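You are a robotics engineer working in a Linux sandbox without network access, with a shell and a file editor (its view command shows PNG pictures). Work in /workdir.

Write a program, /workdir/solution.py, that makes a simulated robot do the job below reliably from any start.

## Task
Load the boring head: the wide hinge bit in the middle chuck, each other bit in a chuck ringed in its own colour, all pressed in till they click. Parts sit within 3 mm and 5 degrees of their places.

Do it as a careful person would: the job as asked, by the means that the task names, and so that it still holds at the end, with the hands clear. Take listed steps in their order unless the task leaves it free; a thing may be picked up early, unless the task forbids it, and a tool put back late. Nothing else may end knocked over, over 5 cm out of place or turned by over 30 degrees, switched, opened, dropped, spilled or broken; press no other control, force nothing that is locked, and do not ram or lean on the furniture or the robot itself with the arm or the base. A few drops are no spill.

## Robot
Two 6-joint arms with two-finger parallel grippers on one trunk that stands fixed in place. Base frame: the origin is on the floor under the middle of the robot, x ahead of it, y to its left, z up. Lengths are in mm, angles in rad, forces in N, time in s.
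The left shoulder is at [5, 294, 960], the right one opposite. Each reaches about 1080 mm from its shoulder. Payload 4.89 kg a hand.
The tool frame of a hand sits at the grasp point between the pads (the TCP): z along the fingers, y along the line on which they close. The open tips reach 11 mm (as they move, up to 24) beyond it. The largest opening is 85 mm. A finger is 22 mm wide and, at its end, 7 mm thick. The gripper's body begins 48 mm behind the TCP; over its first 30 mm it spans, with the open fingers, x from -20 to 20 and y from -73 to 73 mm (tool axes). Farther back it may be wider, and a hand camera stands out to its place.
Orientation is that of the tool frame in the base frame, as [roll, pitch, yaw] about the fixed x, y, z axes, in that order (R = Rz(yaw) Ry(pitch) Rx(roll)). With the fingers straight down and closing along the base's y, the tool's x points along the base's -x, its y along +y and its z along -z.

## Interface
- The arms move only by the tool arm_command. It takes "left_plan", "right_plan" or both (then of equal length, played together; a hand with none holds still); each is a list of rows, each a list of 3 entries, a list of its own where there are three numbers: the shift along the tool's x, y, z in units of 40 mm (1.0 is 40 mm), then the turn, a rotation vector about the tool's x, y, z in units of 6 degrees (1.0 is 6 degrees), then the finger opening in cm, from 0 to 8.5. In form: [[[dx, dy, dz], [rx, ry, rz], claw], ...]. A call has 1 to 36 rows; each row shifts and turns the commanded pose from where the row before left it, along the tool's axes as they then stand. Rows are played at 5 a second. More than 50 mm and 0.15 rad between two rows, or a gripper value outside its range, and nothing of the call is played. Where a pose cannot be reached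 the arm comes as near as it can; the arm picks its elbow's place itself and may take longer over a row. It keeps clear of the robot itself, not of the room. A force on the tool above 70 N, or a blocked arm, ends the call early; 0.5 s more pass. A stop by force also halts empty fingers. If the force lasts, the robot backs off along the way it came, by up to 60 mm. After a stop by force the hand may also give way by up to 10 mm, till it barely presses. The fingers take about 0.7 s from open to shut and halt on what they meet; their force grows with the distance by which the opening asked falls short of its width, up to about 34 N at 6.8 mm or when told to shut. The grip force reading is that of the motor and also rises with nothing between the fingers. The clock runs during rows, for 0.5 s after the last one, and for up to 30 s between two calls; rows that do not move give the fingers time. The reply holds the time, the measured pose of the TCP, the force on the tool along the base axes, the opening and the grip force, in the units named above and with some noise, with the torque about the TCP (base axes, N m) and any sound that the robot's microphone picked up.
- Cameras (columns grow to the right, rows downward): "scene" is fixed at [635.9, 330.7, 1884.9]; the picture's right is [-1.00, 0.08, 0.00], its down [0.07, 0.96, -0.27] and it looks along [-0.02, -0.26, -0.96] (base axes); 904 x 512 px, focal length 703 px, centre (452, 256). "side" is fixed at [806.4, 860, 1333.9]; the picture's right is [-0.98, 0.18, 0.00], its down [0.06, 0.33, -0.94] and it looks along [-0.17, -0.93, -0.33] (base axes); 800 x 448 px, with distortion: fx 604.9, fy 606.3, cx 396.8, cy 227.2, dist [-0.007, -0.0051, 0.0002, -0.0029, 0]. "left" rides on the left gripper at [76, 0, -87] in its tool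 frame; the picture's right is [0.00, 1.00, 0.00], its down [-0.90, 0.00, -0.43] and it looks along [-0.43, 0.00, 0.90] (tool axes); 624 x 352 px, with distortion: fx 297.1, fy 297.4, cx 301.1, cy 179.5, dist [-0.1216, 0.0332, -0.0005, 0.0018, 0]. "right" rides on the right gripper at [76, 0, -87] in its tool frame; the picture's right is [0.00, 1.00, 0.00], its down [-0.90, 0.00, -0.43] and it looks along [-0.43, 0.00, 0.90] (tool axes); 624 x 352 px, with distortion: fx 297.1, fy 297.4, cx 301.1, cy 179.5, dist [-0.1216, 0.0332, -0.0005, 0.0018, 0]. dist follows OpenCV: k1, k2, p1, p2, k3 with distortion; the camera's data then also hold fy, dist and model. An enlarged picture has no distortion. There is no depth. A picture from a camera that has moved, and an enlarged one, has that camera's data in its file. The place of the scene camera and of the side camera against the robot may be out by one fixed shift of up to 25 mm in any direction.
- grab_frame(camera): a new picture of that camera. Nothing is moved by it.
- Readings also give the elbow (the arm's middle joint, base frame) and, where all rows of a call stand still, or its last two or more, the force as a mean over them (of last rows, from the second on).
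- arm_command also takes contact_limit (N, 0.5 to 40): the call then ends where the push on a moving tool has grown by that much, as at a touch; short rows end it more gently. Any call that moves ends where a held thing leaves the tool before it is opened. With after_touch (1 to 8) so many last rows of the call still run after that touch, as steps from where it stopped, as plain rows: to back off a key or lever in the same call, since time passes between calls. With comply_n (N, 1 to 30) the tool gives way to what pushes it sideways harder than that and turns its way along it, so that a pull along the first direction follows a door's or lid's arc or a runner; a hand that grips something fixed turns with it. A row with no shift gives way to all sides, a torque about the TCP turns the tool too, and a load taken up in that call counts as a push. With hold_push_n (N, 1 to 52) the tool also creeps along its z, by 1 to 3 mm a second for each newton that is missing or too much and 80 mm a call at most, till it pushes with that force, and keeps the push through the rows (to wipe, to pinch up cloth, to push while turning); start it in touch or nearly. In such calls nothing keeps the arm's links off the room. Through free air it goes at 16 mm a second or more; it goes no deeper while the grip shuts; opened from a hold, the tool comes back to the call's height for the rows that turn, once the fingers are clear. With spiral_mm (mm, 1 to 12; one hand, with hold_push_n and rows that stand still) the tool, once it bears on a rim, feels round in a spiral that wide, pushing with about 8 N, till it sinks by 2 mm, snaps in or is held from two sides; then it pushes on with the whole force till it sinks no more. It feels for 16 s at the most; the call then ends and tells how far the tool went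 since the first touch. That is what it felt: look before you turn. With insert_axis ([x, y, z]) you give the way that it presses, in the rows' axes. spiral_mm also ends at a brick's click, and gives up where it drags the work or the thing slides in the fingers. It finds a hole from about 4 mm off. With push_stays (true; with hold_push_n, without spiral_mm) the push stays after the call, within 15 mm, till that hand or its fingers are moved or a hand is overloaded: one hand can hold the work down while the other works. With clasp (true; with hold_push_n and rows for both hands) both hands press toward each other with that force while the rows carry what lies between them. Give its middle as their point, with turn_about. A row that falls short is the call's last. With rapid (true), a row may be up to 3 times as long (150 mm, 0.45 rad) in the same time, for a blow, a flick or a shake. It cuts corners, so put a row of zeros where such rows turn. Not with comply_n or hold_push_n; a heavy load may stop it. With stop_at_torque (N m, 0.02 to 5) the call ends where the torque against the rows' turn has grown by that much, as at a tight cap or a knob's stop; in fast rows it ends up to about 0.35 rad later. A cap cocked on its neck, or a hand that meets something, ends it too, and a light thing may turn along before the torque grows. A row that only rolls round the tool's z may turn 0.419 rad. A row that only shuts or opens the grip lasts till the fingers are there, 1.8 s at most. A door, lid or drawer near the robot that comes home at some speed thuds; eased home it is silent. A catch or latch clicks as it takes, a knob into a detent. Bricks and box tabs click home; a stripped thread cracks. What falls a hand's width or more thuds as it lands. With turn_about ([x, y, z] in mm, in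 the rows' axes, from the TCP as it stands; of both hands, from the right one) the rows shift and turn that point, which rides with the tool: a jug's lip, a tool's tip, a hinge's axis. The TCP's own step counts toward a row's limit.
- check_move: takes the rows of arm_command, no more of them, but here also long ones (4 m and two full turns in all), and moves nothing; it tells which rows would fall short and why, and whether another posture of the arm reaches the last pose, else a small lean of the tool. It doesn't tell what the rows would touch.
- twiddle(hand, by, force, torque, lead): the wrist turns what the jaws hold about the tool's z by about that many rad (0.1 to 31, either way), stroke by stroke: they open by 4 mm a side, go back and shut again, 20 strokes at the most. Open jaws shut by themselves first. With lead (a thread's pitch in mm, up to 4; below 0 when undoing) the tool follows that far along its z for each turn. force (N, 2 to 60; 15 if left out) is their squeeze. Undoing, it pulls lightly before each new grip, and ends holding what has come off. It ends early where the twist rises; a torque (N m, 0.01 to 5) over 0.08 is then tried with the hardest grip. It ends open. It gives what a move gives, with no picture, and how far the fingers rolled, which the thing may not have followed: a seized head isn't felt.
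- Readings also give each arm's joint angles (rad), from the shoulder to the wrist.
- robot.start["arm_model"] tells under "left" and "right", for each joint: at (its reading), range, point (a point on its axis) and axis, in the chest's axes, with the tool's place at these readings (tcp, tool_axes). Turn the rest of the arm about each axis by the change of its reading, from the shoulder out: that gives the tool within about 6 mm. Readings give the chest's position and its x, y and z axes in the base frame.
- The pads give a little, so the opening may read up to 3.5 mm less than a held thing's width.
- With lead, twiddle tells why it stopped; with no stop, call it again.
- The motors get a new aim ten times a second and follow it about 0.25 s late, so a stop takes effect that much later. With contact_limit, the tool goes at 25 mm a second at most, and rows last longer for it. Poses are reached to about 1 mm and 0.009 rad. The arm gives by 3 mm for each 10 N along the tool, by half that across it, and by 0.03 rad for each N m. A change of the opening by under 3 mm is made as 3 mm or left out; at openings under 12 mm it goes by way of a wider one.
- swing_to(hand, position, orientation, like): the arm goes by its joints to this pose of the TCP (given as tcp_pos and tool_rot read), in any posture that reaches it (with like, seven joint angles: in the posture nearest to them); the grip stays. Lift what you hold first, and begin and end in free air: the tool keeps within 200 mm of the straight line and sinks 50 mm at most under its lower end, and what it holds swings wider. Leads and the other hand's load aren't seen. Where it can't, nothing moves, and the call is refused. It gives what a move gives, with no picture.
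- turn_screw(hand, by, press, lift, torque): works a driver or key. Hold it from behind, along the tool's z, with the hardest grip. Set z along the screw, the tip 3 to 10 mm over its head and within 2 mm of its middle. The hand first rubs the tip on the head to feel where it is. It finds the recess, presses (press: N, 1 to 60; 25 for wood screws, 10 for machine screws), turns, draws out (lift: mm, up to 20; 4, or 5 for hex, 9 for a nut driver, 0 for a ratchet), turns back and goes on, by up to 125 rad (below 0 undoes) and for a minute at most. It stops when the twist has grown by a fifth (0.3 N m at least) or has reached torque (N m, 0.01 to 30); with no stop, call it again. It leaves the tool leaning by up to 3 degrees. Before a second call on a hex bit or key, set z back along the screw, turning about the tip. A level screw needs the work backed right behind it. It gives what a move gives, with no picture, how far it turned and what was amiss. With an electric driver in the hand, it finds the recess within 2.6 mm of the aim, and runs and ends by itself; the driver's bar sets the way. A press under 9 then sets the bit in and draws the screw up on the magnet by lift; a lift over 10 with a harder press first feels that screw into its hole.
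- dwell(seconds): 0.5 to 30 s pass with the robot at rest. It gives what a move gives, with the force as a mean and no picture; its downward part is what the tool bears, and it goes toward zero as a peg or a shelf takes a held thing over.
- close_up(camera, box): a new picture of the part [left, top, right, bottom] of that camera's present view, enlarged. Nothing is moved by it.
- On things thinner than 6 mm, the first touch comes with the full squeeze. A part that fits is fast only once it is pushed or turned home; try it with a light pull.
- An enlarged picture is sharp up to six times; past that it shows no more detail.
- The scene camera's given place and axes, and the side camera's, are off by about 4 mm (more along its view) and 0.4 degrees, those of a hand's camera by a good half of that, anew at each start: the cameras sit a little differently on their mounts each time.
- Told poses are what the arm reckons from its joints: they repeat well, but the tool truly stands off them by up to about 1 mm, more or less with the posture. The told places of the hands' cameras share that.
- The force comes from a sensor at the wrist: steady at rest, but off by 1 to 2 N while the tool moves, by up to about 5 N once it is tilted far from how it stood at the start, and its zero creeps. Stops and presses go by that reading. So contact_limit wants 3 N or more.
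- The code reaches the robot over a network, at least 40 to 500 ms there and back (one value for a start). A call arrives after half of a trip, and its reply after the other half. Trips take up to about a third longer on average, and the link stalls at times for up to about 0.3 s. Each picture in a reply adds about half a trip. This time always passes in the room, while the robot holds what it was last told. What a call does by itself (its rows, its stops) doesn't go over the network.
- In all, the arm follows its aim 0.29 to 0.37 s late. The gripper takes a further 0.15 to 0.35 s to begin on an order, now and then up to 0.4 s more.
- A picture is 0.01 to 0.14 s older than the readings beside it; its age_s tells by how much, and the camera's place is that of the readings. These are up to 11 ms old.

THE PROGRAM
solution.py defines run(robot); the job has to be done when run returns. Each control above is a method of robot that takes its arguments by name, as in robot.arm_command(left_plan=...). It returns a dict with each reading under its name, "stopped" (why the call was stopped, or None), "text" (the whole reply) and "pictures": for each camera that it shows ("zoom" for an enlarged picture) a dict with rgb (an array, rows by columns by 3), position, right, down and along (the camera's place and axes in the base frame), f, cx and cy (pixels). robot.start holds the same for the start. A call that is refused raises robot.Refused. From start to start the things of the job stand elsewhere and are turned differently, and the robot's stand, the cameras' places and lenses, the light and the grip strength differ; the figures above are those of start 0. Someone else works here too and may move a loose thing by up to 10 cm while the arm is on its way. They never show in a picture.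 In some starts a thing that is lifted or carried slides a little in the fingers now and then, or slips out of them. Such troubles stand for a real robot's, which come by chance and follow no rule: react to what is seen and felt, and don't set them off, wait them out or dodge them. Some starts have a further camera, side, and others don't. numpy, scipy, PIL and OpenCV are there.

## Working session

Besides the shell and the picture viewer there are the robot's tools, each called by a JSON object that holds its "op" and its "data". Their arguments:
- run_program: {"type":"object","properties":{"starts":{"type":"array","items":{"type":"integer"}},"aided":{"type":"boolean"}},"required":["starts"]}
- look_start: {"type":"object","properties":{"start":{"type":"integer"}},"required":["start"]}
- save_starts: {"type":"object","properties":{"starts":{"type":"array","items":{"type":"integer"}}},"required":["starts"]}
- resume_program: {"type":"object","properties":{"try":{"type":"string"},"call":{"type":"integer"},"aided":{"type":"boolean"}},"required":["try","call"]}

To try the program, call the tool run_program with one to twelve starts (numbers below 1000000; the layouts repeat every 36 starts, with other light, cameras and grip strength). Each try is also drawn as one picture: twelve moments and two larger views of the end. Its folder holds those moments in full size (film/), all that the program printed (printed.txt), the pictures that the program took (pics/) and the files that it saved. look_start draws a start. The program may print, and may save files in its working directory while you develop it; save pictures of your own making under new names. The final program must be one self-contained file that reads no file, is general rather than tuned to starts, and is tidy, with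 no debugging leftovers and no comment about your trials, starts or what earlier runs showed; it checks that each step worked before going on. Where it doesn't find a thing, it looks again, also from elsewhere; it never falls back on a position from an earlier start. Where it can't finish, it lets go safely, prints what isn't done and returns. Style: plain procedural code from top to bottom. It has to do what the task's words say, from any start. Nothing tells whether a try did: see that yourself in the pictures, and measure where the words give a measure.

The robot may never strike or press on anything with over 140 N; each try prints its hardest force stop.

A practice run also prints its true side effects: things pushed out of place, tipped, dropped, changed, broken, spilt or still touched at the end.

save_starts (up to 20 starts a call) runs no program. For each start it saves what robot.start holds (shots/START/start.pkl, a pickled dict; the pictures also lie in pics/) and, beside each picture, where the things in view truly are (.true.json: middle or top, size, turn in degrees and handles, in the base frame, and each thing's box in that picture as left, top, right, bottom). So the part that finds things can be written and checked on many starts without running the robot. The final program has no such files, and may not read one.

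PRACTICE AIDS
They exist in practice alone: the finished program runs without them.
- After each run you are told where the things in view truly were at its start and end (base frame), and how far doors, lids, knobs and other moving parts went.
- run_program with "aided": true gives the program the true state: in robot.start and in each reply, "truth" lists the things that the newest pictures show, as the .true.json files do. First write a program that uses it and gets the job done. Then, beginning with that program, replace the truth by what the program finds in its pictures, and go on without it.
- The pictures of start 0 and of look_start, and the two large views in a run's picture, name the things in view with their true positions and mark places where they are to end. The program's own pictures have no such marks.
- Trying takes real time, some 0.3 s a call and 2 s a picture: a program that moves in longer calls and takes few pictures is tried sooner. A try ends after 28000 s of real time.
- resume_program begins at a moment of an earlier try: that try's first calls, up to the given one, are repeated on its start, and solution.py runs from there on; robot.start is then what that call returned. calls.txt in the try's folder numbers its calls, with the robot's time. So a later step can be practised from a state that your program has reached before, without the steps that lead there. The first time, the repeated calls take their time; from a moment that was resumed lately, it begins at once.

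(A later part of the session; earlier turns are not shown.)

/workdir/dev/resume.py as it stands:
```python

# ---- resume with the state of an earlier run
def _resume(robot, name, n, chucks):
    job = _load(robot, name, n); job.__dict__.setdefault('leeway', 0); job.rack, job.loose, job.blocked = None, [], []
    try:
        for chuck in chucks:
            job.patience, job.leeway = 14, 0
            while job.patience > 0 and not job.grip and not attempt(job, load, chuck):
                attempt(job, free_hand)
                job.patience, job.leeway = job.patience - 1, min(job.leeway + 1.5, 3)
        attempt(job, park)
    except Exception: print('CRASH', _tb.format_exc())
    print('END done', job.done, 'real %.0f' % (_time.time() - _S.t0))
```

```bash
cd /workdir; sed -n 884,1200p solution.py
```

```text
# ---------------------------------------------------------------- moving

def pose_of(job, hand):
    return np.array(job.now[hand + "_tcp_pos"]), Rotation.from_euler("xyz", job.now[hand + "_tool_rot"]).as_matrix()


def raised(pose, rise):
    return pose[0] + rise * UP, pose[1]


def backed(pose, back):
    return pose[0] - back * pose[1][:, 2], pose[1]


def in_room(held, pose):
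    return make_bit(held.kind, pose[0] + pose[1] @ held.foot, pose[1] @ held.axis)


def in_tool(bit, pose):
    return make_bit(bit.kind, pose[1].T @ (bit.foot - pose[0]), pose[1].T @ bit.axis)


def play(job, poses, rest=1, **options):
    """Move the working hand through these poses, a row for each, and let it rest for some more rows."""
    rows, (position, axes) = [], pose_of(job, job.hand)
    for next_position, next_axes in poses:
        rows.append((axes.T @ (next_position - position) / 40,
                     np.degrees(Rotation.from_matrix(axes.T @ next_axes).as_rotvec()) / 6))
        position, axes = next_position, next_axes
    rows += [(np.zeros(3), np.zeros(3))] * rest
    plan = [[step.tolist(), twist.tolist(), job.openings[job.hand] / 10] for step, twist in rows]
    for first in range(0, len(plan), 36):
        job.now = job.robot.arm_command(**{job.hand + "_plan": plan[first:first + 36]}, **options)
        job.clicked = job.clicked or "snap" in job.now["text"]
        if job.now["stopped"]:
            break
    return job.now["stopped"]


def glide(job, goal, step, **options):
    return play(job, line(pose_of(job, job.hand), goal, step), **options)


def nudge(job, steps, **options):
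    position, axes = pose_of(job, job.hand)
    return play(job, [(position + shifted_by, axes) for shifted_by in np.cumsum(steps, 0)], **options)


def set_fingers(job, opening):
    job.openings[job.hand] = float(opening)
    play(job, [], rest=4)


def finger_gap(job):
    return job.now[job.hand + "_gripper_width"]


def check_grip(job):
    if job.grip and finger_gap(job) < 3:
        job.grip = None
        raise RuntimeError("the bit is not in the fingers")


def force_on(job):
    return np.array(job.now[job.hand + "_force"])


def zero_force(job):
    play(job, [], rest=3)
    job.idle_force = force_on(job)


def bear_down(job, lowest, firmest):
    """Lower the hand in short steps, giving way sideways, till a click, this height or this force; then ease off."""
    aim = pose_of(job, job.hand)[0]
    for _ in range(20):
        position, axes = pose_of(job, job.hand)
        push = force_on(job) - job.idle_force
        if job.clicked or push[2] > firmest or position[2] < lowest + 1:
            break
        step = 0.3 * np.clip(push, -5, 5) * (1, 1, 0) - min(3.5, position[2] - lowest) * UP
        stopped = play(job, [(position + step, axes)], rest=3)
        aim = pose_of(job, job.hand)[0] if stopped else aim + step
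        check_grip(job)
    position, axes = pose_of(job, job.hand)
    glide(job, (2 * position - aim, axes), 6)


def travel(job, goal, slide=0.0):
    """Take the working hand, with what it holds, to a pose by a way that is clear of the known things."""
    balls = np.vstack([hand_balls(finger_gap(job)), hand_balls(job.openings[job.hand] or finger_gap(job))]
                      + ([held_balls(job.grip.held, slide)] if job.grip else []))
    for _ in range(2):
        trip = job, job.hand, pose_of(job, job.hand), goal, balls, known_solids(job)
        path = job.grip and low_route(*trip) or route(*trip)
        if path is None:
            raise RuntimeError("no clear way for the hand")
        stopped = play(job, path, rest=0)
        check_grip(job)
        if stopped:
            raise RuntimeError("the hand was stopped on its way: " + stopped)
        if length(pose_of(job, job.hand)[0] - goal[0]) < 5:
            return
    raise RuntimeError("the hand did not get where it was sent")


def park(job):
    if length(pose_of(job, job.hand)[0] - job.homes[job.hand][0]) > 10:
        travel(job, job.homes[job.hand])


def use_hand(job, hand):
    if hand != job.hand:
        park(job)
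        job.hand = hand


# ---------------------------------------------------------------- looking

def moved_camera(pic, position, axes):
    return dict(pic, position=position + axes @ pic["position"],
                **{name: axes @ pic[name] for name in ("right", "down", "along")})


def look(job, camera, points=None, margin=0.0):
    """A new picture, with the camera's place and colours put right: the whole view, or enlarged round some points."""
    view, offset = job.cameras[camera], job.offsets[camera]
    if camera in HANDS:
        pose = pose_of(job, camera)
        view, offset = moved_camera(view, *pose), pose[1] @ offset
    if points is None:
        pic = job.robot.grab_frame(camera=camera)["pictures"][camera]
    else:
        size = np.array(view["rgb"].shape[1::-1])
        pixels = project(view, points[:, None] - offset + margin * np.vstack([np.eye(3), -np.eye(3)])).reshape(-1, 2)
        half = size * np.clip((np.ptp(pixels, axis=0) / size).max() / 2, 1 / 11, 0.49)
        centre = np.clip((pixels.min(0) + pixels.max(0)) / 2, half, size - half)
        box = np.round(np.r_[centre - half, centre + half]).astype(int).tolist()
        pic = job.robot.close_up(camera=camera, box=box)["pictures"]["zoom"]
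    return dict(pic, position=pic["position"] + offset, rgb=np.float32(pic["rgb"] * job.gains[camera]))


def balance(job, camera, pic, head):
    """Put a camera's colours right by its picture of the head. Returns that picture in the new colours."""
    gains = white_gains(pic, head)
    job.gains[camera] = job.gains[camera] * gains
    return dict(pic, rgb=pic["rgb"] * gains)


def viewpoints(job, hand, point, distance):
    """Poses from which a hand's camera sees a point from above, the best first and each from elsewhere."""
    poses = [poses_holding(make_bit("red", np.array([-10.0, 0, distance]), make_grip("red", 50, slant, 0).held.axis),
                           make_bit("red", point, UP)) for slant in (5, 15, 30, 45)]
    positions, axes = (np.concatenate(part) for part in zip(*poses))
    merits = merit(job, hand, positions, axes, WIDEST, known_solids(job), 20)
    chosen = []
    for index in np.argsort(-merits):
        if merits[index] > -np.inf and all(length(positions[index] - other[0]) > 70 for other in chosen):
            chosen.append((positions[index], axes[index]))
    return chosen[:3]


def find_head(job):
    """Find the head roughly with a fixed camera."""
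    for camera in [name for name in ("scene", "side", "scene") if name in job.cameras]:
        score, *head = search_head(look(job, camera), np.array([750.0, 0, 0]), 400, BENCH_GUESS)
        if score > 0.7:
            return tuple(head)
    raise RuntimeError("the boring head is not to be seen")


def measure_head(job, hand):
    """Put a hand's camera right by the hand's own fingers, and measure the head with it."""
    use_hand(job, hand)
    job.openings[hand] = WIDEST
    for viewpoint in viewpoints(job, hand, job.head[0], 150):
        travel(job, viewpoint)
        pic, pose = look(job, hand), pose_of(job, hand)
        position, share = fit_fingers(pic, pose, WIDEST)
        if share > 0.6:
            job.offsets[hand] = job.offsets[hand] + pose[1].T @ (pose[0] - position)
            pic = look(job, hand, row_of(*job.head, 2, 200), 45)
            score, *head = search_head(pic, job.head[0], 150, bench_of(job))
            (middle, heading), share = fit_head(pic, head, 5)
            if score > 0.7 and share > 0.5:
                outward = level(heading) * np.sign(level(heading) @ (job.head[0] - job.bases["right"]))
                return middle, outward, balance(job, hand, pic, (middle, heading))
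    raise RuntimeError("the chucks are not to be seen from the %s hand" % hand)


def survey_head(job):
    """Measure the head, read its rings, put the scene camera right by it, and see where the bench ends."""
    for hand in HANDS[::-1]:
        job.hand = hand
        park(job)
    job.head = find_head(job)
    pic = look(job, "scene", row_of(*job.head, 2, 200), 25)
    seen, _ = fit_head(pic, job.head, 12)
    balance(job, "scene", pic, seen)
    middles, ways, pics = zip(*(measure_head(job, hand) for hand in HANDS))
    job.head = np.mean(middles, 0), heading_of(np.mean(ways, 0))
    job.offsets["scene"] = job.offsets["scene"] + job.head[0] - seen[0]
    job.rings = [ring_paint(pics[0], chuck) for chuck in row_of(*job.head, CHUCKS, CHUCK_PITCH)]
    job.rings[CHUCKS // 2] = "hinge"
    park(job)
    job.outline = bench_outline(look(job, "scene"), job.head, known_solids(job))


def bench_of(job):
    return job.head[0][2] - CHUCK_HEIGHT


def supports(job):
    """The heights of the bench, the rack and the head's case."""
    return bench_of(job) + np.array([0, RACK_HEIGHT, CHUCK_HEIGHT - CHUCK_LENGTH])


def cameras_over_bench(job):
    """Bring one camera after another to bear on the bench, and yield it with the square that it is to search."""
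    park(job)
    yield "scene", job.head[0], 380
    for along, across in ((0, 1), (1, 1), (-1, 1), (1, 0), (0, -1), (1, -1), (-1, -1), (2, 1)):
        point = job.head[0] + 130 * along * level(job.head[1]) + 90 * across * level(job.head[1] + np.pi / 2) - 60 * UP
        hand = min(HANDS, key=lambda hand: length(point - job.bases[hand]))
        for viewpoint in viewpoints(job, hand, point, 200)[:1]:
            use_hand(job, hand)
            job.openings[hand] = WIDEST
            travel(job, viewpoint)
            yield hand, point, 200


def misses_near(job, bit):
    return sum(length(bit.foot - place) < 20 for place in job.misses)


def stands_in_slot(job, pic, rack, slot):
    """Whether a bit stands in a slot that looks filled: not if its outline is in view and fails to fit."""
    bit = make_bit("red", slot - SHANK * UP, UP)
    return misses_near(job, bit) < 3 and not 0 < fit_loose(pic, bit, fixture_solids(job.head, rack))[1] < 0.35


def survey_rack(job):
    """Find the rack and the bits that stand in it, as against any that lie across its slots."""
    for camera, middle, half in cameras_over_bench(job):
        score, rack, _ = search_rack(look(job, camera), middle, half, bench_of(job))
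        if score > 0.5:
            pic = look(job, camera, row_of(*rack, 2, 340), 45)
            score, rack, kinds = search_rack(pic, rack[0], 170, bench_of(job))
            kinds = [kind if kind and stands_in_slot(job, pic, rack, slot) else None
                     for kind, slot in zip(kinds, row_of(*rack, SLOTS, SLOT_PITCH))]
            rack, share = fit_rack(pic, rack, kinds)
            if score > 0.6 and share > 0.35:
                job.rack = rack
                job.loose = [make_bit(kind, slot - SHANK * UP, UP)
                             for kind, slot in zip(kinds, row_of(*rack, SLOTS, SLOT_PITCH)) if kind]
                return
    raise RuntimeError("the rack is not to be seen")


def find_stray(job, kind):
    """Find a bit that lies, leans or stands on the bench, the rack or the head. Places of misses count for less."""
    fixtures, solids, (bench, rack_top, case_top) = fixture_solids(job.head, job.rack), known_solids(job), supports(job)
    squares = [grid(job.rack[0], 250, bench), grid(job.rack[0], 170, rack_top), grid(job.head[0], 130, case_top)]
    for camera, middle, half in cameras_over_bench(job):
        pic, guesses, found = look(job, camera), [], []
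        for points in [grid(middle, half, bench)] + squares:
            guesses += search_lying(pic, kind, points, solids, 4)
            guesses += [search_standing(pic, kind, points, solids)] if kind != "hinge" else []
        for lean in LEANS:
            guesses += search_lying(pic, kind, grid(job.head[0], 240, bench), solids, 3, lean)
        for lean in BRIDGES:
            guesses += search_lying(pic, kind, grid(job.rack[0], 170, rack_top), solids, 3, lean)
        guesses = [(score - doubt_about(bit, fixtures, solids), bit) for score, bit in guesses]
        for score, bit in sorted(guesses, key=lambda guess: -guess[0]):
            if score > max([0.3] + [best - 0.7 for best, _ in found]):
                bit, share = fit_loose(look(job, camera, ends_of(bit), 30), bit, solids)
                if share > LEAST_SHARE:
                    found.append((score + share - 0.12 * misses_near(job, bit), bit))
        worth, bit = max(found, key=lambda entry: entry[0], default=(0, None))
        if worth > 1.2:
            job.loose.append(bit)
            return bit
    job.patience -= 6
    raise RuntimeError("no %s bit is to be seen" % kind)


def bore_seen(job, chuck):
    """Whether the scene camera sees into a chuck's bore."""
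    points = grid(row_of(*job.head, CHUCKS, CHUCK_PITCH)[chuck], 20, job.head[0][2])
    return bore_response(look(job, "scene"), points)[length(points - points[20, 20]) < 3].max() > 0.6


def choose_bit(job, chuck):
    """The bit for a chuck: one that has fallen into it, else the nearest in the rack, else one from elsewhere."""
    kind = job.rings[chuck]
    if job.rack is None or kind == "hinge":
        survey_rack(job)
        fallen = make_bit(kind, seat_of(job, kind, chuck).foot + DETENT * UP, UP)
        if not misses_near(job, fallen) and not bore_seen(job, chuck):
            job.loose.append(fallen)
            return fallen
    bits = [bit for bit in job.loose if bit.kind == kind]
    if bits:
        return min(bits, key=lambda bit: (misses_near(job, bit), length(bit.foot - job.bases["right"])))
    if kind != "hinge" and all(bit.kind != "hinge" for bit in job.loose):
        # The hinge bit has the same stem: it is found first, so that it is not taken for a dowel bit.
        attempt(job, find_stray, "hinge")
    return find_stray(job, kind)


def measure_loose(job, bit):
    """See from close by just where a loose bit is; one in a chuck may lean in its mouth. Returns whether it is seen."""
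    solids, guesses = known_solids(job, bit), [bit]
    in_chuck = stands(bit) and bit.foot[2] > job.head[0][2] - SHANK
    pic = look(job, job.hand, ends_of(bit), 25 if stands(bit) and not in_chuck else 45)
```

```bash
cd /workdir; sed -n 1200,1485p solution.py
```

```text
    pic = look(job, job.hand, ends_of(bit), 25 if stands(bit) and not in_chuck else 45)
    if in_chuck:
        mouth = np.r_[bit.foot[:2], job.head[0][2] - 4]
        guesses += [make_bit(bit.kind, mouth, unit(UP + 0.22 * level(heading))) for heading in compass(6)]
    if not stands(bit):
        support = min(supports(job), key=lambda height: abs(height + 7 - ends_of(bit)[:, 2].min()))
        guesses += [search_lying(pic, bit.kind, grid(ends_of(bit).mean(0), 80, support), solids, 1)[0][1]]
    seen, share = max((fit_loose(pic, guess, solids) for guess in guesses), key=lambda fit: fit[1])
    if share < LEAST_SHARE or bit.kind not in ("hinge", bit_paint(pic, seen, solids)):
        return False
    bit.foot, bit.axis = seen.foot, seen.axis
    return True


def measure_grip(job, wary):
    """See how the bit has slid or turned in the fingers.

    One view tells its distance badly, so if wary, a turn is believed only where it fits much better.
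    """
    pose = pose_of(job, job.hand)
    bit, closing = in_room(job.grip.held, pose), pose[1][:, 1]
    pic = look(job, job.hand, ends_of(bit), 35)
    pivot = (pose[0] + 16 * pose[1][:, 2] - bit.foot) @ bit.axis
    across = np.cross(closing, bit.axis)
    slides = [shift(6 * bit.axis), shift(closing), swing(across, 1)]
    slid, slid_share = seen, share = fit_bit(pic, bit, slides, [], pivot)
    for degrees in (0, -12, 12, -24, 24, -36, 36, -48, 48):
        for slide in (0, 10, 20, 30, -10):
            if share < 0.6 or degrees == slide == 0:
                axis = turn(np.radians(degrees) * closing) @ bit.axis
                guess = make_bit(bit.kind, bit.foot + pivot * bit.axis - (pivot + slide) * axis, axis)
                turned, better = fit_bit(pic, guess, slides + [shift(4 * across), swing(closing, 7)], [], pivot + slide)
                marked = length(turned.foot - slid.foot) > 4.5 or length(turned.axis - slid.axis) > np.radians(3)
                if better > max(share, slid_share + wary * (0.12 if marked else 0.2)):
                    seen, share = turned, better
    if share < LEAST_SHARE:
        raise RuntimeError("the %s bit is not to be seen in the fingers" % bit.kind)
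    job.grip.held = in_tool(seen, pose)


def seen_in_chuck(job, seat, proud):
    """Whether the hand's camera shows the bit upright in its chuck, about this far from home."""
    bit = make_bit(seat.kind, seat.foot + proud * UP, UP)
    ahead, left = level(0.0), level(np.pi / 2)
    twists = [shift(2 * ahead), shift(2 * left), shift(4 * UP), swing(ahead, 2), swing(left, 2)]
    seen, share = fit_bit(look(job, job.hand, ends_of(bit), 25), bit, twists, known_solids(job), SHANK)
    return share > LEAST_SHARE and length((seen.foot - seat.foot)[:2]) < 6 and seen.foot[2] - seat.foot[2] < SHANK - 3


# ---------------------------------------------------------------- handling the bits

def pick(job, bit, plan):
    """Look at a bit from close by, take it with the planned hand and grip, and lift it."""
    use_hand(job, plan.hand)
    job.openings[job.hand] = min(plan.pick.opening + 25, WIDEST)
    position, axes = plan.pick.pose
    back = np.clip((bench_of(job) + 125 - position[2]) / -axes[2, 2], 45, 110)
    travel(job, within_reach(job, job.hand, backed(plan.pick.pose, back)))
    if not measure_loose(job, bit):
        job.misses.append(bit.foot)
        job.blocked.append(plan.pick.pose)
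        raise RuntimeError("the %s bit is not where it was" % bit.kind)
    hold = best_hold(job, job.hand, plan.grip, bit, known_solids(job, bit), lift_for(bit))
    if hold.merit == -np.inf:
        raise RuntimeError("the %s bit cannot be taken as planned" % bit.kind)
    job.openings[job.hand] = hold.opening
    travel(job, backed(hold.pose, 45))
    if glide(job, hold.pose, 6, contact_limit=6) and length(pose_of(job, job.hand)[0] - hold.pose[0]) > 2:
        job.blocked.append(hold.pose)
        raise RuntimeError("the fingers met something on their way to the bit")
    job.grip = SimpleNamespace(held=in_tool(bit, pose_of(job, job.hand)), width=plan.grip.width, origin=bit)
    job.loose = [other for other in job.loose if other is not bit]
    set_fingers(job, 0)
    if abs(finger_gap(job) - job.grip.width) > 3.5:
        job.blocked.append(hold.pose)
        let_go(job, hold.opening)
        raise RuntimeError("the fingers did not close on the %s bit" % bit.kind)
    glide(job, raised(pose_of(job, job.hand), lift_for(bit)), 8)
    check_grip(job)


def let_go(job, opening):
    job.grip = None
    set_fingers(job, opening)
    glide(job, backed(pose_of(job, job.hand), 45), 12)


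def lay_down(job, targets):
    """Lower the held bit at the best of these places till it is felt to rest. Returns the bit as it is left."""
    start = pose_of(job, job.hand)
    for gap in (0, 10, 25):
        holds = [best_hold(job, job.hand, job.grip, make_bit(target.kind, target.foot + gap * UP, target.axis),
                           known_solids(job), lift_for(target)) for target in targets]
        hold, target = max(zip(holds, targets), key=lambda pair: pair[0].merit, default=(None, None))
        if hold and hold.merit > -np.inf:
            travel(job, raised(hold.pose, lift_for(target)))
            if not glide(job, raised(hold.pose, -8 - gap), 2, contact_limit=3):
                travel(job, start)
                raise RuntimeError("nothing was felt under the bit")
            let_go(job, hold.opening)
            job.loose.append(target)
            return target
    raise RuntimeError("there is no place to lay the bit down")


def depth_in(job, seat):
    return seat.foot[2] + SHANK - in_room(job.grip.held, pose_of(job, job.hand)).foot[2]


def seating_hold(job, seat):
    hold = best_hold(job, job.hand, job.grip, seat, known_solids(job), SHANK + HOVER)
    if hold.merit == -np.inf:
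        raise RuntimeError("the chuck cannot be reached with the bit as it is held")
    return hold


def tap_for_bore(job, seat, hold):
    """From just over the chuck, dip the shank at one spot after another till it goes in. Returns whether it did.

    The first spot is where the last such bit went in from this hand, since the camera's error stays the same.
    """
    ways = level(heading_of(hold.pose[1][:, 1]) + np.array([np.pi / 2, 0]))
    key, last, lift = (job.hand, seat.kind == "hinge"), np.zeros(2), []
    for spot in TAPS + job.aims.get(key, 0):
        nudge(job, lift + [(spot - last) @ ways, np.zeros(3)] + [-DIP / 3 * UP] * 3, rest=3)
        check_grip(job)
        reached = ways @ (pose_of(job, job.hand)[0] - hold.pose[0])
        if depth_in(job, seat) > 3.5:
            job.aims[key] = np.clip(reached, -2.5, 2.5)
            return True
        last, lift = spot + (reached - spot) / 4, [DIP / 2 * UP] * 2
    return False


def enter_chuck(job, seat):
    """Bring the held bit over its chuck and its shank into the bore, as far as the detent. Held askew, it may jam."""
    for firmest, wary in ((7, True), (12, True), (12, False), (16, False), (16, False)):
        travel(job, raised(seating_hold(job, seat).pose, SHANK + HOVER), SLIDE)
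        measure_grip(job, wary)
        hold = seating_hold(job, seat)
        if length(pose_of(job, job.hand)[0] - raised(hold.pose, SHANK + HOVER)[0]) > 6:
            travel(job, raised(hold.pose, SHANK + HOVER - 8))
        met = glide(job, raised(hold.pose, SHANK + 3), 4, contact_limit=5)
        check_grip(job)
        zero_force(job)
        job.clicked = False
        if not met and tap_for_bore(job, seat, hold):
            bear_down(job, hold.pose[0][2] + 8, firmest)
            if job.clicked or depth_in(job, seat) > 7 and seen_in_chuck(job, seat, SHANK - depth_in(job, seat)):
                return hold
        glide(job, raised(pose_of(job, job.hand), depth_in(job, seat) + HOVER), 8)
    raise RuntimeError("the bit did not go into its chuck")


def press_dowel(job, hold):
    """Press with the bit in the fingers; if it slides, the pads come to bear on its collar."""
    for firmest in (36, 44, 52):
        bear_down(job, hold.pose[0][2] - 25, firmest)
        if job.clicked:
            break
        set_fingers(job, hold.opening)
        zero_force(job)
        set_fingers(job, 0)
    let_go(job, hold.opening)


def press_hinge(job, seat, hold):
    """Leave the bit standing in the bore and press on its disc, a fingertip on each side of the spur."""
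    job.grip = None
    set_fingers(job, hold.opening)
    axes = hold.pose[1]
    home = ends_of(seat)[1] - axes @ (9.5, 0, tip_reach(13) - 1), axes
    glide(job, raised(pose_of(job, job.hand), home[0][2] + 22 - pose_of(job, job.hand)[0][2]), 8)
    set_fingers(job, 13)
    for firmest in (36, 44, 52):
        glide(job, raised(home, 14), 6)
        zero_force(job)
        bear_down(job, home[0][2] - 5, firmest)
        glide(job, raised(home, 20), 8)
        if job.clicked:
            break
    job.openings[job.hand] = 60.0
    glide(job, backed(pose_of(job, job.hand), 30), 12)


def seat_bit(job, chuck):
    """Put the held bit in a chuck, press it till it clicks, let go, and see that it stands there."""
    seat = seat_of(job, job.grip.held.kind, chuck)
    hold = enter_chuck(job, seat)
    if seat.kind == "hinge":
        press_hinge(job, seat, hold)
    else:
        press_dowel(job, hold)
    if not (seen_in_chuck(job, seat, 0) or job.clicked):
        raise RuntimeError("the %s bit is not in its chuck" % seat.kind)
    job.placed[chuck] = seat
    if job.clicked:
        job.done.add(chuck)


def places_for(job, bit):
    return free_places(look(job, "scene"), bit, job.head, known_solids(job, bit))


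def load(job, chuck):
    """Take a bit of the right kind to a chuck. One that lies badly is first laid down where it can be taken well."""
    bit = choose_bit(job, chuck)
    options = loading_options(job, bit, chuck)
    plan = plan_loading(job, bit, options, known_solids(job, bit))
    for _ in range(3):
        if plan and (stands(bit) or plan.merit > -11):
            break
        park(job)
        shifting = plan_shifting(job, bit, options, places_for(job, bit))
        if shifting is None or plan and plan.merit > shifting.merit + 2:
            break
        pick(job, bit, shifting)
        bit = lay_down(job, [shifting.target])
        plan = plan_loading(job, bit, options, known_solids(job, bit))
    if plan is None:
        job.misses.append(bit.foot)
        job.patience -= 3
        raise RuntimeError("there is no way to take the %s bit" % bit.kind)
    pick(job, bit, plan)
    seat_bit(job, chuck)


def put_back(job):
    """Return the held bit to where it was taken; if it is held too badly for that, lay it on bare bench."""
    glide(job, raised(pose_of(job, job.hand), 25), 8)
    origin = job.grip.origin
    returnable = best_hold(job, job.hand, job.grip, origin, known_solids(job), lift_for(origin)).merit > -np.inf
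    lay_down(job, [origin] if returnable else places_for(job, origin))


def free_hand(job):
    """After trouble: set down what the hand holds, draw the hand clear, and forget where the loose things were."""
    if job.grip is None:
        glide(job, backed(pose_of(job, job.hand), 45), 12)
    elif not attempt(job, put_back) and job.grip:
        pose = pose_of(job, job.hand)
        glide(job, raised(pose, bench_of(job) - pose[0][2]), 4, contact_limit=3)
        let_go(job, min(job.grip.width + 8, WIDEST))
    attempt(job, park)
    job.rack, job.loose = None, []


def start_job(robot):
    start = robot.start
    job = SimpleNamespace(robot=robot, now=start, hand="left", grip=None, clicked=False, idle_force=np.zeros(3),
                          head=None, rings=[], outline=None, rack=None, loose=[], misses=[], blocked=[], placed={},
                          done=set(), aims={}, patience=0, leeway=0, homes={}, bases={}, openings={})
    job.cameras = dict(start["pictures"])
    job.offsets = {camera: np.zeros(3) for camera in job.cameras}
    job.gains = {camera: np.ones(3) for camera in job.cameras}
    for hand in HANDS:
        position, axes = pose_of(job, hand)
        job.cameras[hand] = moved_camera(job.cameras[hand], -axes.T @ position, axes.T)
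        job.bases[hand] = np.add(start["chest position"], start["arm_model"][hand]["point"][0])
        job.homes[hand] = job.bases[hand] * (1, 1.07, 1) + (340, 0, 300), np.diag([-1.0, 1.0, -1.0])
        job.openings[hand] = WIDEST
    return job


def attempt(job, step, *arguments):
    """Run a step. Returns whether it went without trouble."""
    try:
        step(job, *arguments)
        return True
    except (RuntimeError, job.robot.Refused) as trouble:
        print("Trouble:", trouble)
        return False


def run(robot):
    job = start_job(robot)
    if any(attempt(job, survey_head) for _ in range(2)):
        # From the far end, so that the hand never leans over a loaded bit, and the wide bit last.
        for chuck in (6, 5, 4, 2, 1, 0, 3):
            job.patience, job.leeway = 14, 0
            while job.patience > 0 and not job.grip and not attempt(job, load, chuck):
                attempt(job, free_hand)
                job.patience, job.leeway = job.patience - 1, min(job.leeway + 1.5, 3)
    attempt(job, park)
    missing = sorted(set(range(CHUCKS)) - job.done)
    print("Not done: no bit has clicked into chucks %s." % missing if missing else "All the bits have clicked in.")
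```

```bash
cd /workdir; ls runs/062_start429 runs/062_start431 | head -30; for s in 429 431; do echo == $s; cat runs/062_start$s/printed.txt; head -3 runs/062_start$s/calls.txt | cut -c1-300; done; cat dev/res.sh
```

```text
runs/062_start429:
calls.txt
film
film.png
pics
printed.txt
solution.py

runs/062_start431:
calls.txt
film
film.png
pics
printed.txt
solution.py
== 429
Trouble: the bit is not in the fingers
All the bits have clicked in.
1 3.5 s arm_command
2 7.4 s arm_command
3 7.5 s grab_frame
== 431
Trouble: the bit is not in the fingers
All the bits have clicked in.
1 4.2 s arm_command
2 7.7 s arm_command
3 7.8 s grab_frame
#!/bin/bash
cd /workdir; cat src/*.py dev/log.py dev/resume.py > solution.py; echo "def run(robot): _resume(robot, '$1', $2, $3)" >> solution.py; python3 -m py_compile solution.py
```

```bash
cd /workdir; for s in 429 431; do echo == $s; cut -c1-110 runs/062_start$s/calls.txt | grep -n -i -E "stop|left the|leaves|thud|slip|held" | head -20; ls runs/062_start$s/pics | tr '\n' ' ' | cut -c1-2500; echo; done
```

```text
== 429
000_left.json 000_left.png 000_right.json 000_right.png 000_scene.json 000_scene.png 000_side.json 000_side.png 004_scene.json 004_scene.png 005_zoom.json 005_zoom.png 008_left.json 008_left.png 009_zoom.json 009_zoom.png 013_right.json 013_right.png 014_zoom.json 014_zoom.png 018_scene.json 018_scene.png 019_scene.json 019_scene.png 020_zoom.json 020_zoom.png 021_scene.json 021_scene.png 024_zoom.json 024_zoom.png 032_zoom.json 032_zoom.png 040_zoom.json 040_zoom.png 049_zoom.json 049_zoom.png 052_zoom.json 052_zoom.png 060_zoom.json 060_zoom.png 068_zoom.json 068_zoom.png 078_zoom.json 078_zoom.png 081_zoom.json 081_zoom.png 088_zoom.json 088_zoom.png 097_zoom.json 097_zoom.png 105_zoom.json 105_zoom.png 107_zoom.json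 107_zoom.png 115_zoom.json 115_zoom.png 123_zoom.json 123_zoom.png 131_zoom.json 131_zoom.png 133_zoom.json 133_zoom.png 140_zoom.json 140_zoom.png 148_zoom.json 148_zoom.png 156_zoom.json 156_zoom.png 158_zoom.json 158_zoom.png 165_zoom.json 165_zoom.png 173_zoom.json 173_zoom.png 181_zoom.json 181_zoom.png 183_scene.json 183_scene.png 184_zoom.json 184_zoom.png 185_scene.json 185_scene.png 186_scene.json 186_scene.png 187_zoom.json 187_zoom.png 188_zoom.json 188_zoom.png 189_scene.json 189_scene.png 192_zoom.json 192_zoom.png 205_zoom.json 205_zoom.png 214_scene.json 214_scene.png 215_zoom.json 215_zoom.png 216_scene.json 216_scene.png 217_scene.json 217_scene.png 218_zoom.json 218_zoom.png 221_zoom.json 221_zoom.png 228_zoom.json 228_zoom.png 235_zoom.json 235_zoom.png 250_zoom.json 250_zoom.png 

== 431
000_left.json 000_left.png 000_right.json 000_right.png 000_scene.json 000_scene.png 000_side.json 000_side.png 004_scene.json 004_scene.png 005_zoom.json 005_zoom.png 008_left.json 008_left.png 009_zoom.json 009_zoom.png 014_right.json 014_right.png 015_zoom.json 015_zoom.png 018_scene.json 018_scene.png 019_scene.json 019_scene.png 020_zoom.json 020_zoom.png 021_scene.json 021_scene.png 024_zoom.json 024_zoom.png 032_zoom.json 032_zoom.png 040_zoom.json 040_zoom.png 050_zoom.json 050_zoom.png 053_zoom.json 053_zoom.png 061_zoom.json 061_zoom.png 069_zoom.json 069_zoom.png 078_zoom.json 078_zoom.png 080_zoom.json 080_zoom.png 088_zoom.json 088_zoom.png 096_zoom.json 096_zoom.png 105_zoom.json 105_zoom.png 107_zoom.json 107_zoom.png 114_zoom.json 114_zoom.png 122_zoom.json 122_zoom.png 131_zoom.json 131_zoom.png 134_zoom.json 134_zoom.png 141_zoom.json 141_zoom.png 148_zoom.json 148_zoom.png 156_zoom.json 156_zoom.png 159_zoom.json 159_zoom.png 166_zoom.json 166_zoom.png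 176_scene.json 176_scene.png 177_zoom.json 177_zoom.png 178_scene.json 178_scene.png 180_zoom.json 180_zoom.png 187_zoom.json 187_zoom.png 194_zoom.json 194_zoom.png 204_zoom.json 204_zoom.png 206_scene.json 206_scene.png 207_zoom.json 207_zoom.png 208_scene.json 208_scene.png 209_scene.json 209_scene.png 210_zoom.json 210_zoom.png 211_scene.json 211_scene.png 213_zoom.json 213_zoom.png 226_zoom.json 226_zoom.png 234_zoom.json 234_zoom.png 243_zoom.json 243_zoom.png 258_zoom.json 258_zoom.png 
```

```bash
cd /workdir; python3 - <<'E'
from PIL import Image, ImageDraw
def sheet(items,out):
    W,H=480,272
    im=Image.new('RGB',(W*4,H*((len(items)+3)//4)))
    for i,p in enumerate(items):
        a=Image.open(p).convert('RGB').resize((W,H)); ImageDraw.Draw(a).text((4,4),p[9:],fill='yellow'); im.paste(a,((i%4)*W,(i//4)*H))
    im.save(out,quality=88)
a=['runs/062_start429/pics/%s.png'%n for n in '184_zoom 187_zoom 188_zoom 192_zoom 205_zoom 215_zoom 218_zoom 221_zoom'.split()]
b=['runs/062_start431/pics/%s.png'%n for n in '177_zoom 180_zoom 187_zoom 194_zoom 204_zoom 207_zoom 210_zoom 213_zoom'.split()]
sheet(a+b,'dev/m.jpg')
E
sed -n 155,185p runs/062_start429/calls.txt | tr '\n' ';'; echo; sed -n 148,182p runs/062_start431/calls.txt | tr '\n' ';'
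```

```text
155 282.6 s close_up;156 283.1 s close_up;157 283.9 s grab_frame;158 299.8 s arm_command;159 299.9 s close_up;160 303.5 s arm_command;161 306.2 s arm_command;162 308.1 s arm_command;163 309.8 s arm_command;164 320.8 s arm_command;165 324.4 s arm_command;166 326.3 s arm_command;167 328.0 s arm_command;168 334.0 s arm_command;169 342.5 s arm_command;170 342.6 s close_up;171 346.3 s arm_command;172 349.0 s arm_command;173 350.9 s arm_command;174 352.6 s arm_command;175 364.6 s arm_command;176 366.3 s arm_command;177 373.5 s arm_command;178 373.5 s grab_frame;179 375.3 s close_up;180 375.9 s grab_frame;181 376.0 s grab_frame;182 389.0 s close_up;183 398.4 s arm_command;184 398.5 s close_up;185 402.2 s arm_command;
148 277.9 s arm_command;149 277.9 s close_up;150 281.7 s arm_command;151 284.5 s arm_command;152 286.4 s arm_command;153 288.8 s arm_command;154 290.6 s arm_command;155 290.6 s close_up;156 293.3 s arm_command;157 294.7 s arm_command;158 297.0 s arm_command;159 298.5 s arm_command;160 300.1 s arm_command;161 301.2 s arm_command;162 301.3 s close_up;163 302.9 s arm_command;164 304.4 s arm_command;165 306.0 s arm_command;166 307.5 s arm_command;167 309.0 s arm_command;168 310.4 s arm_command;169 312.3 s arm_command;170 314.1 s arm_command;171 314.1 s close_up;172 318.7 s arm_command;173 318.8 s grab_frame;174 320.6 s close_up;175 321.1 s grab_frame;176 321.2 s grab_frame;177 333.6 s close_up;178 334.5 s grab_frame;179 348.9 s arm_command;180 349.0 s close_up;181 352.9 s arm_command;182 355.6 s arm_command;
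```

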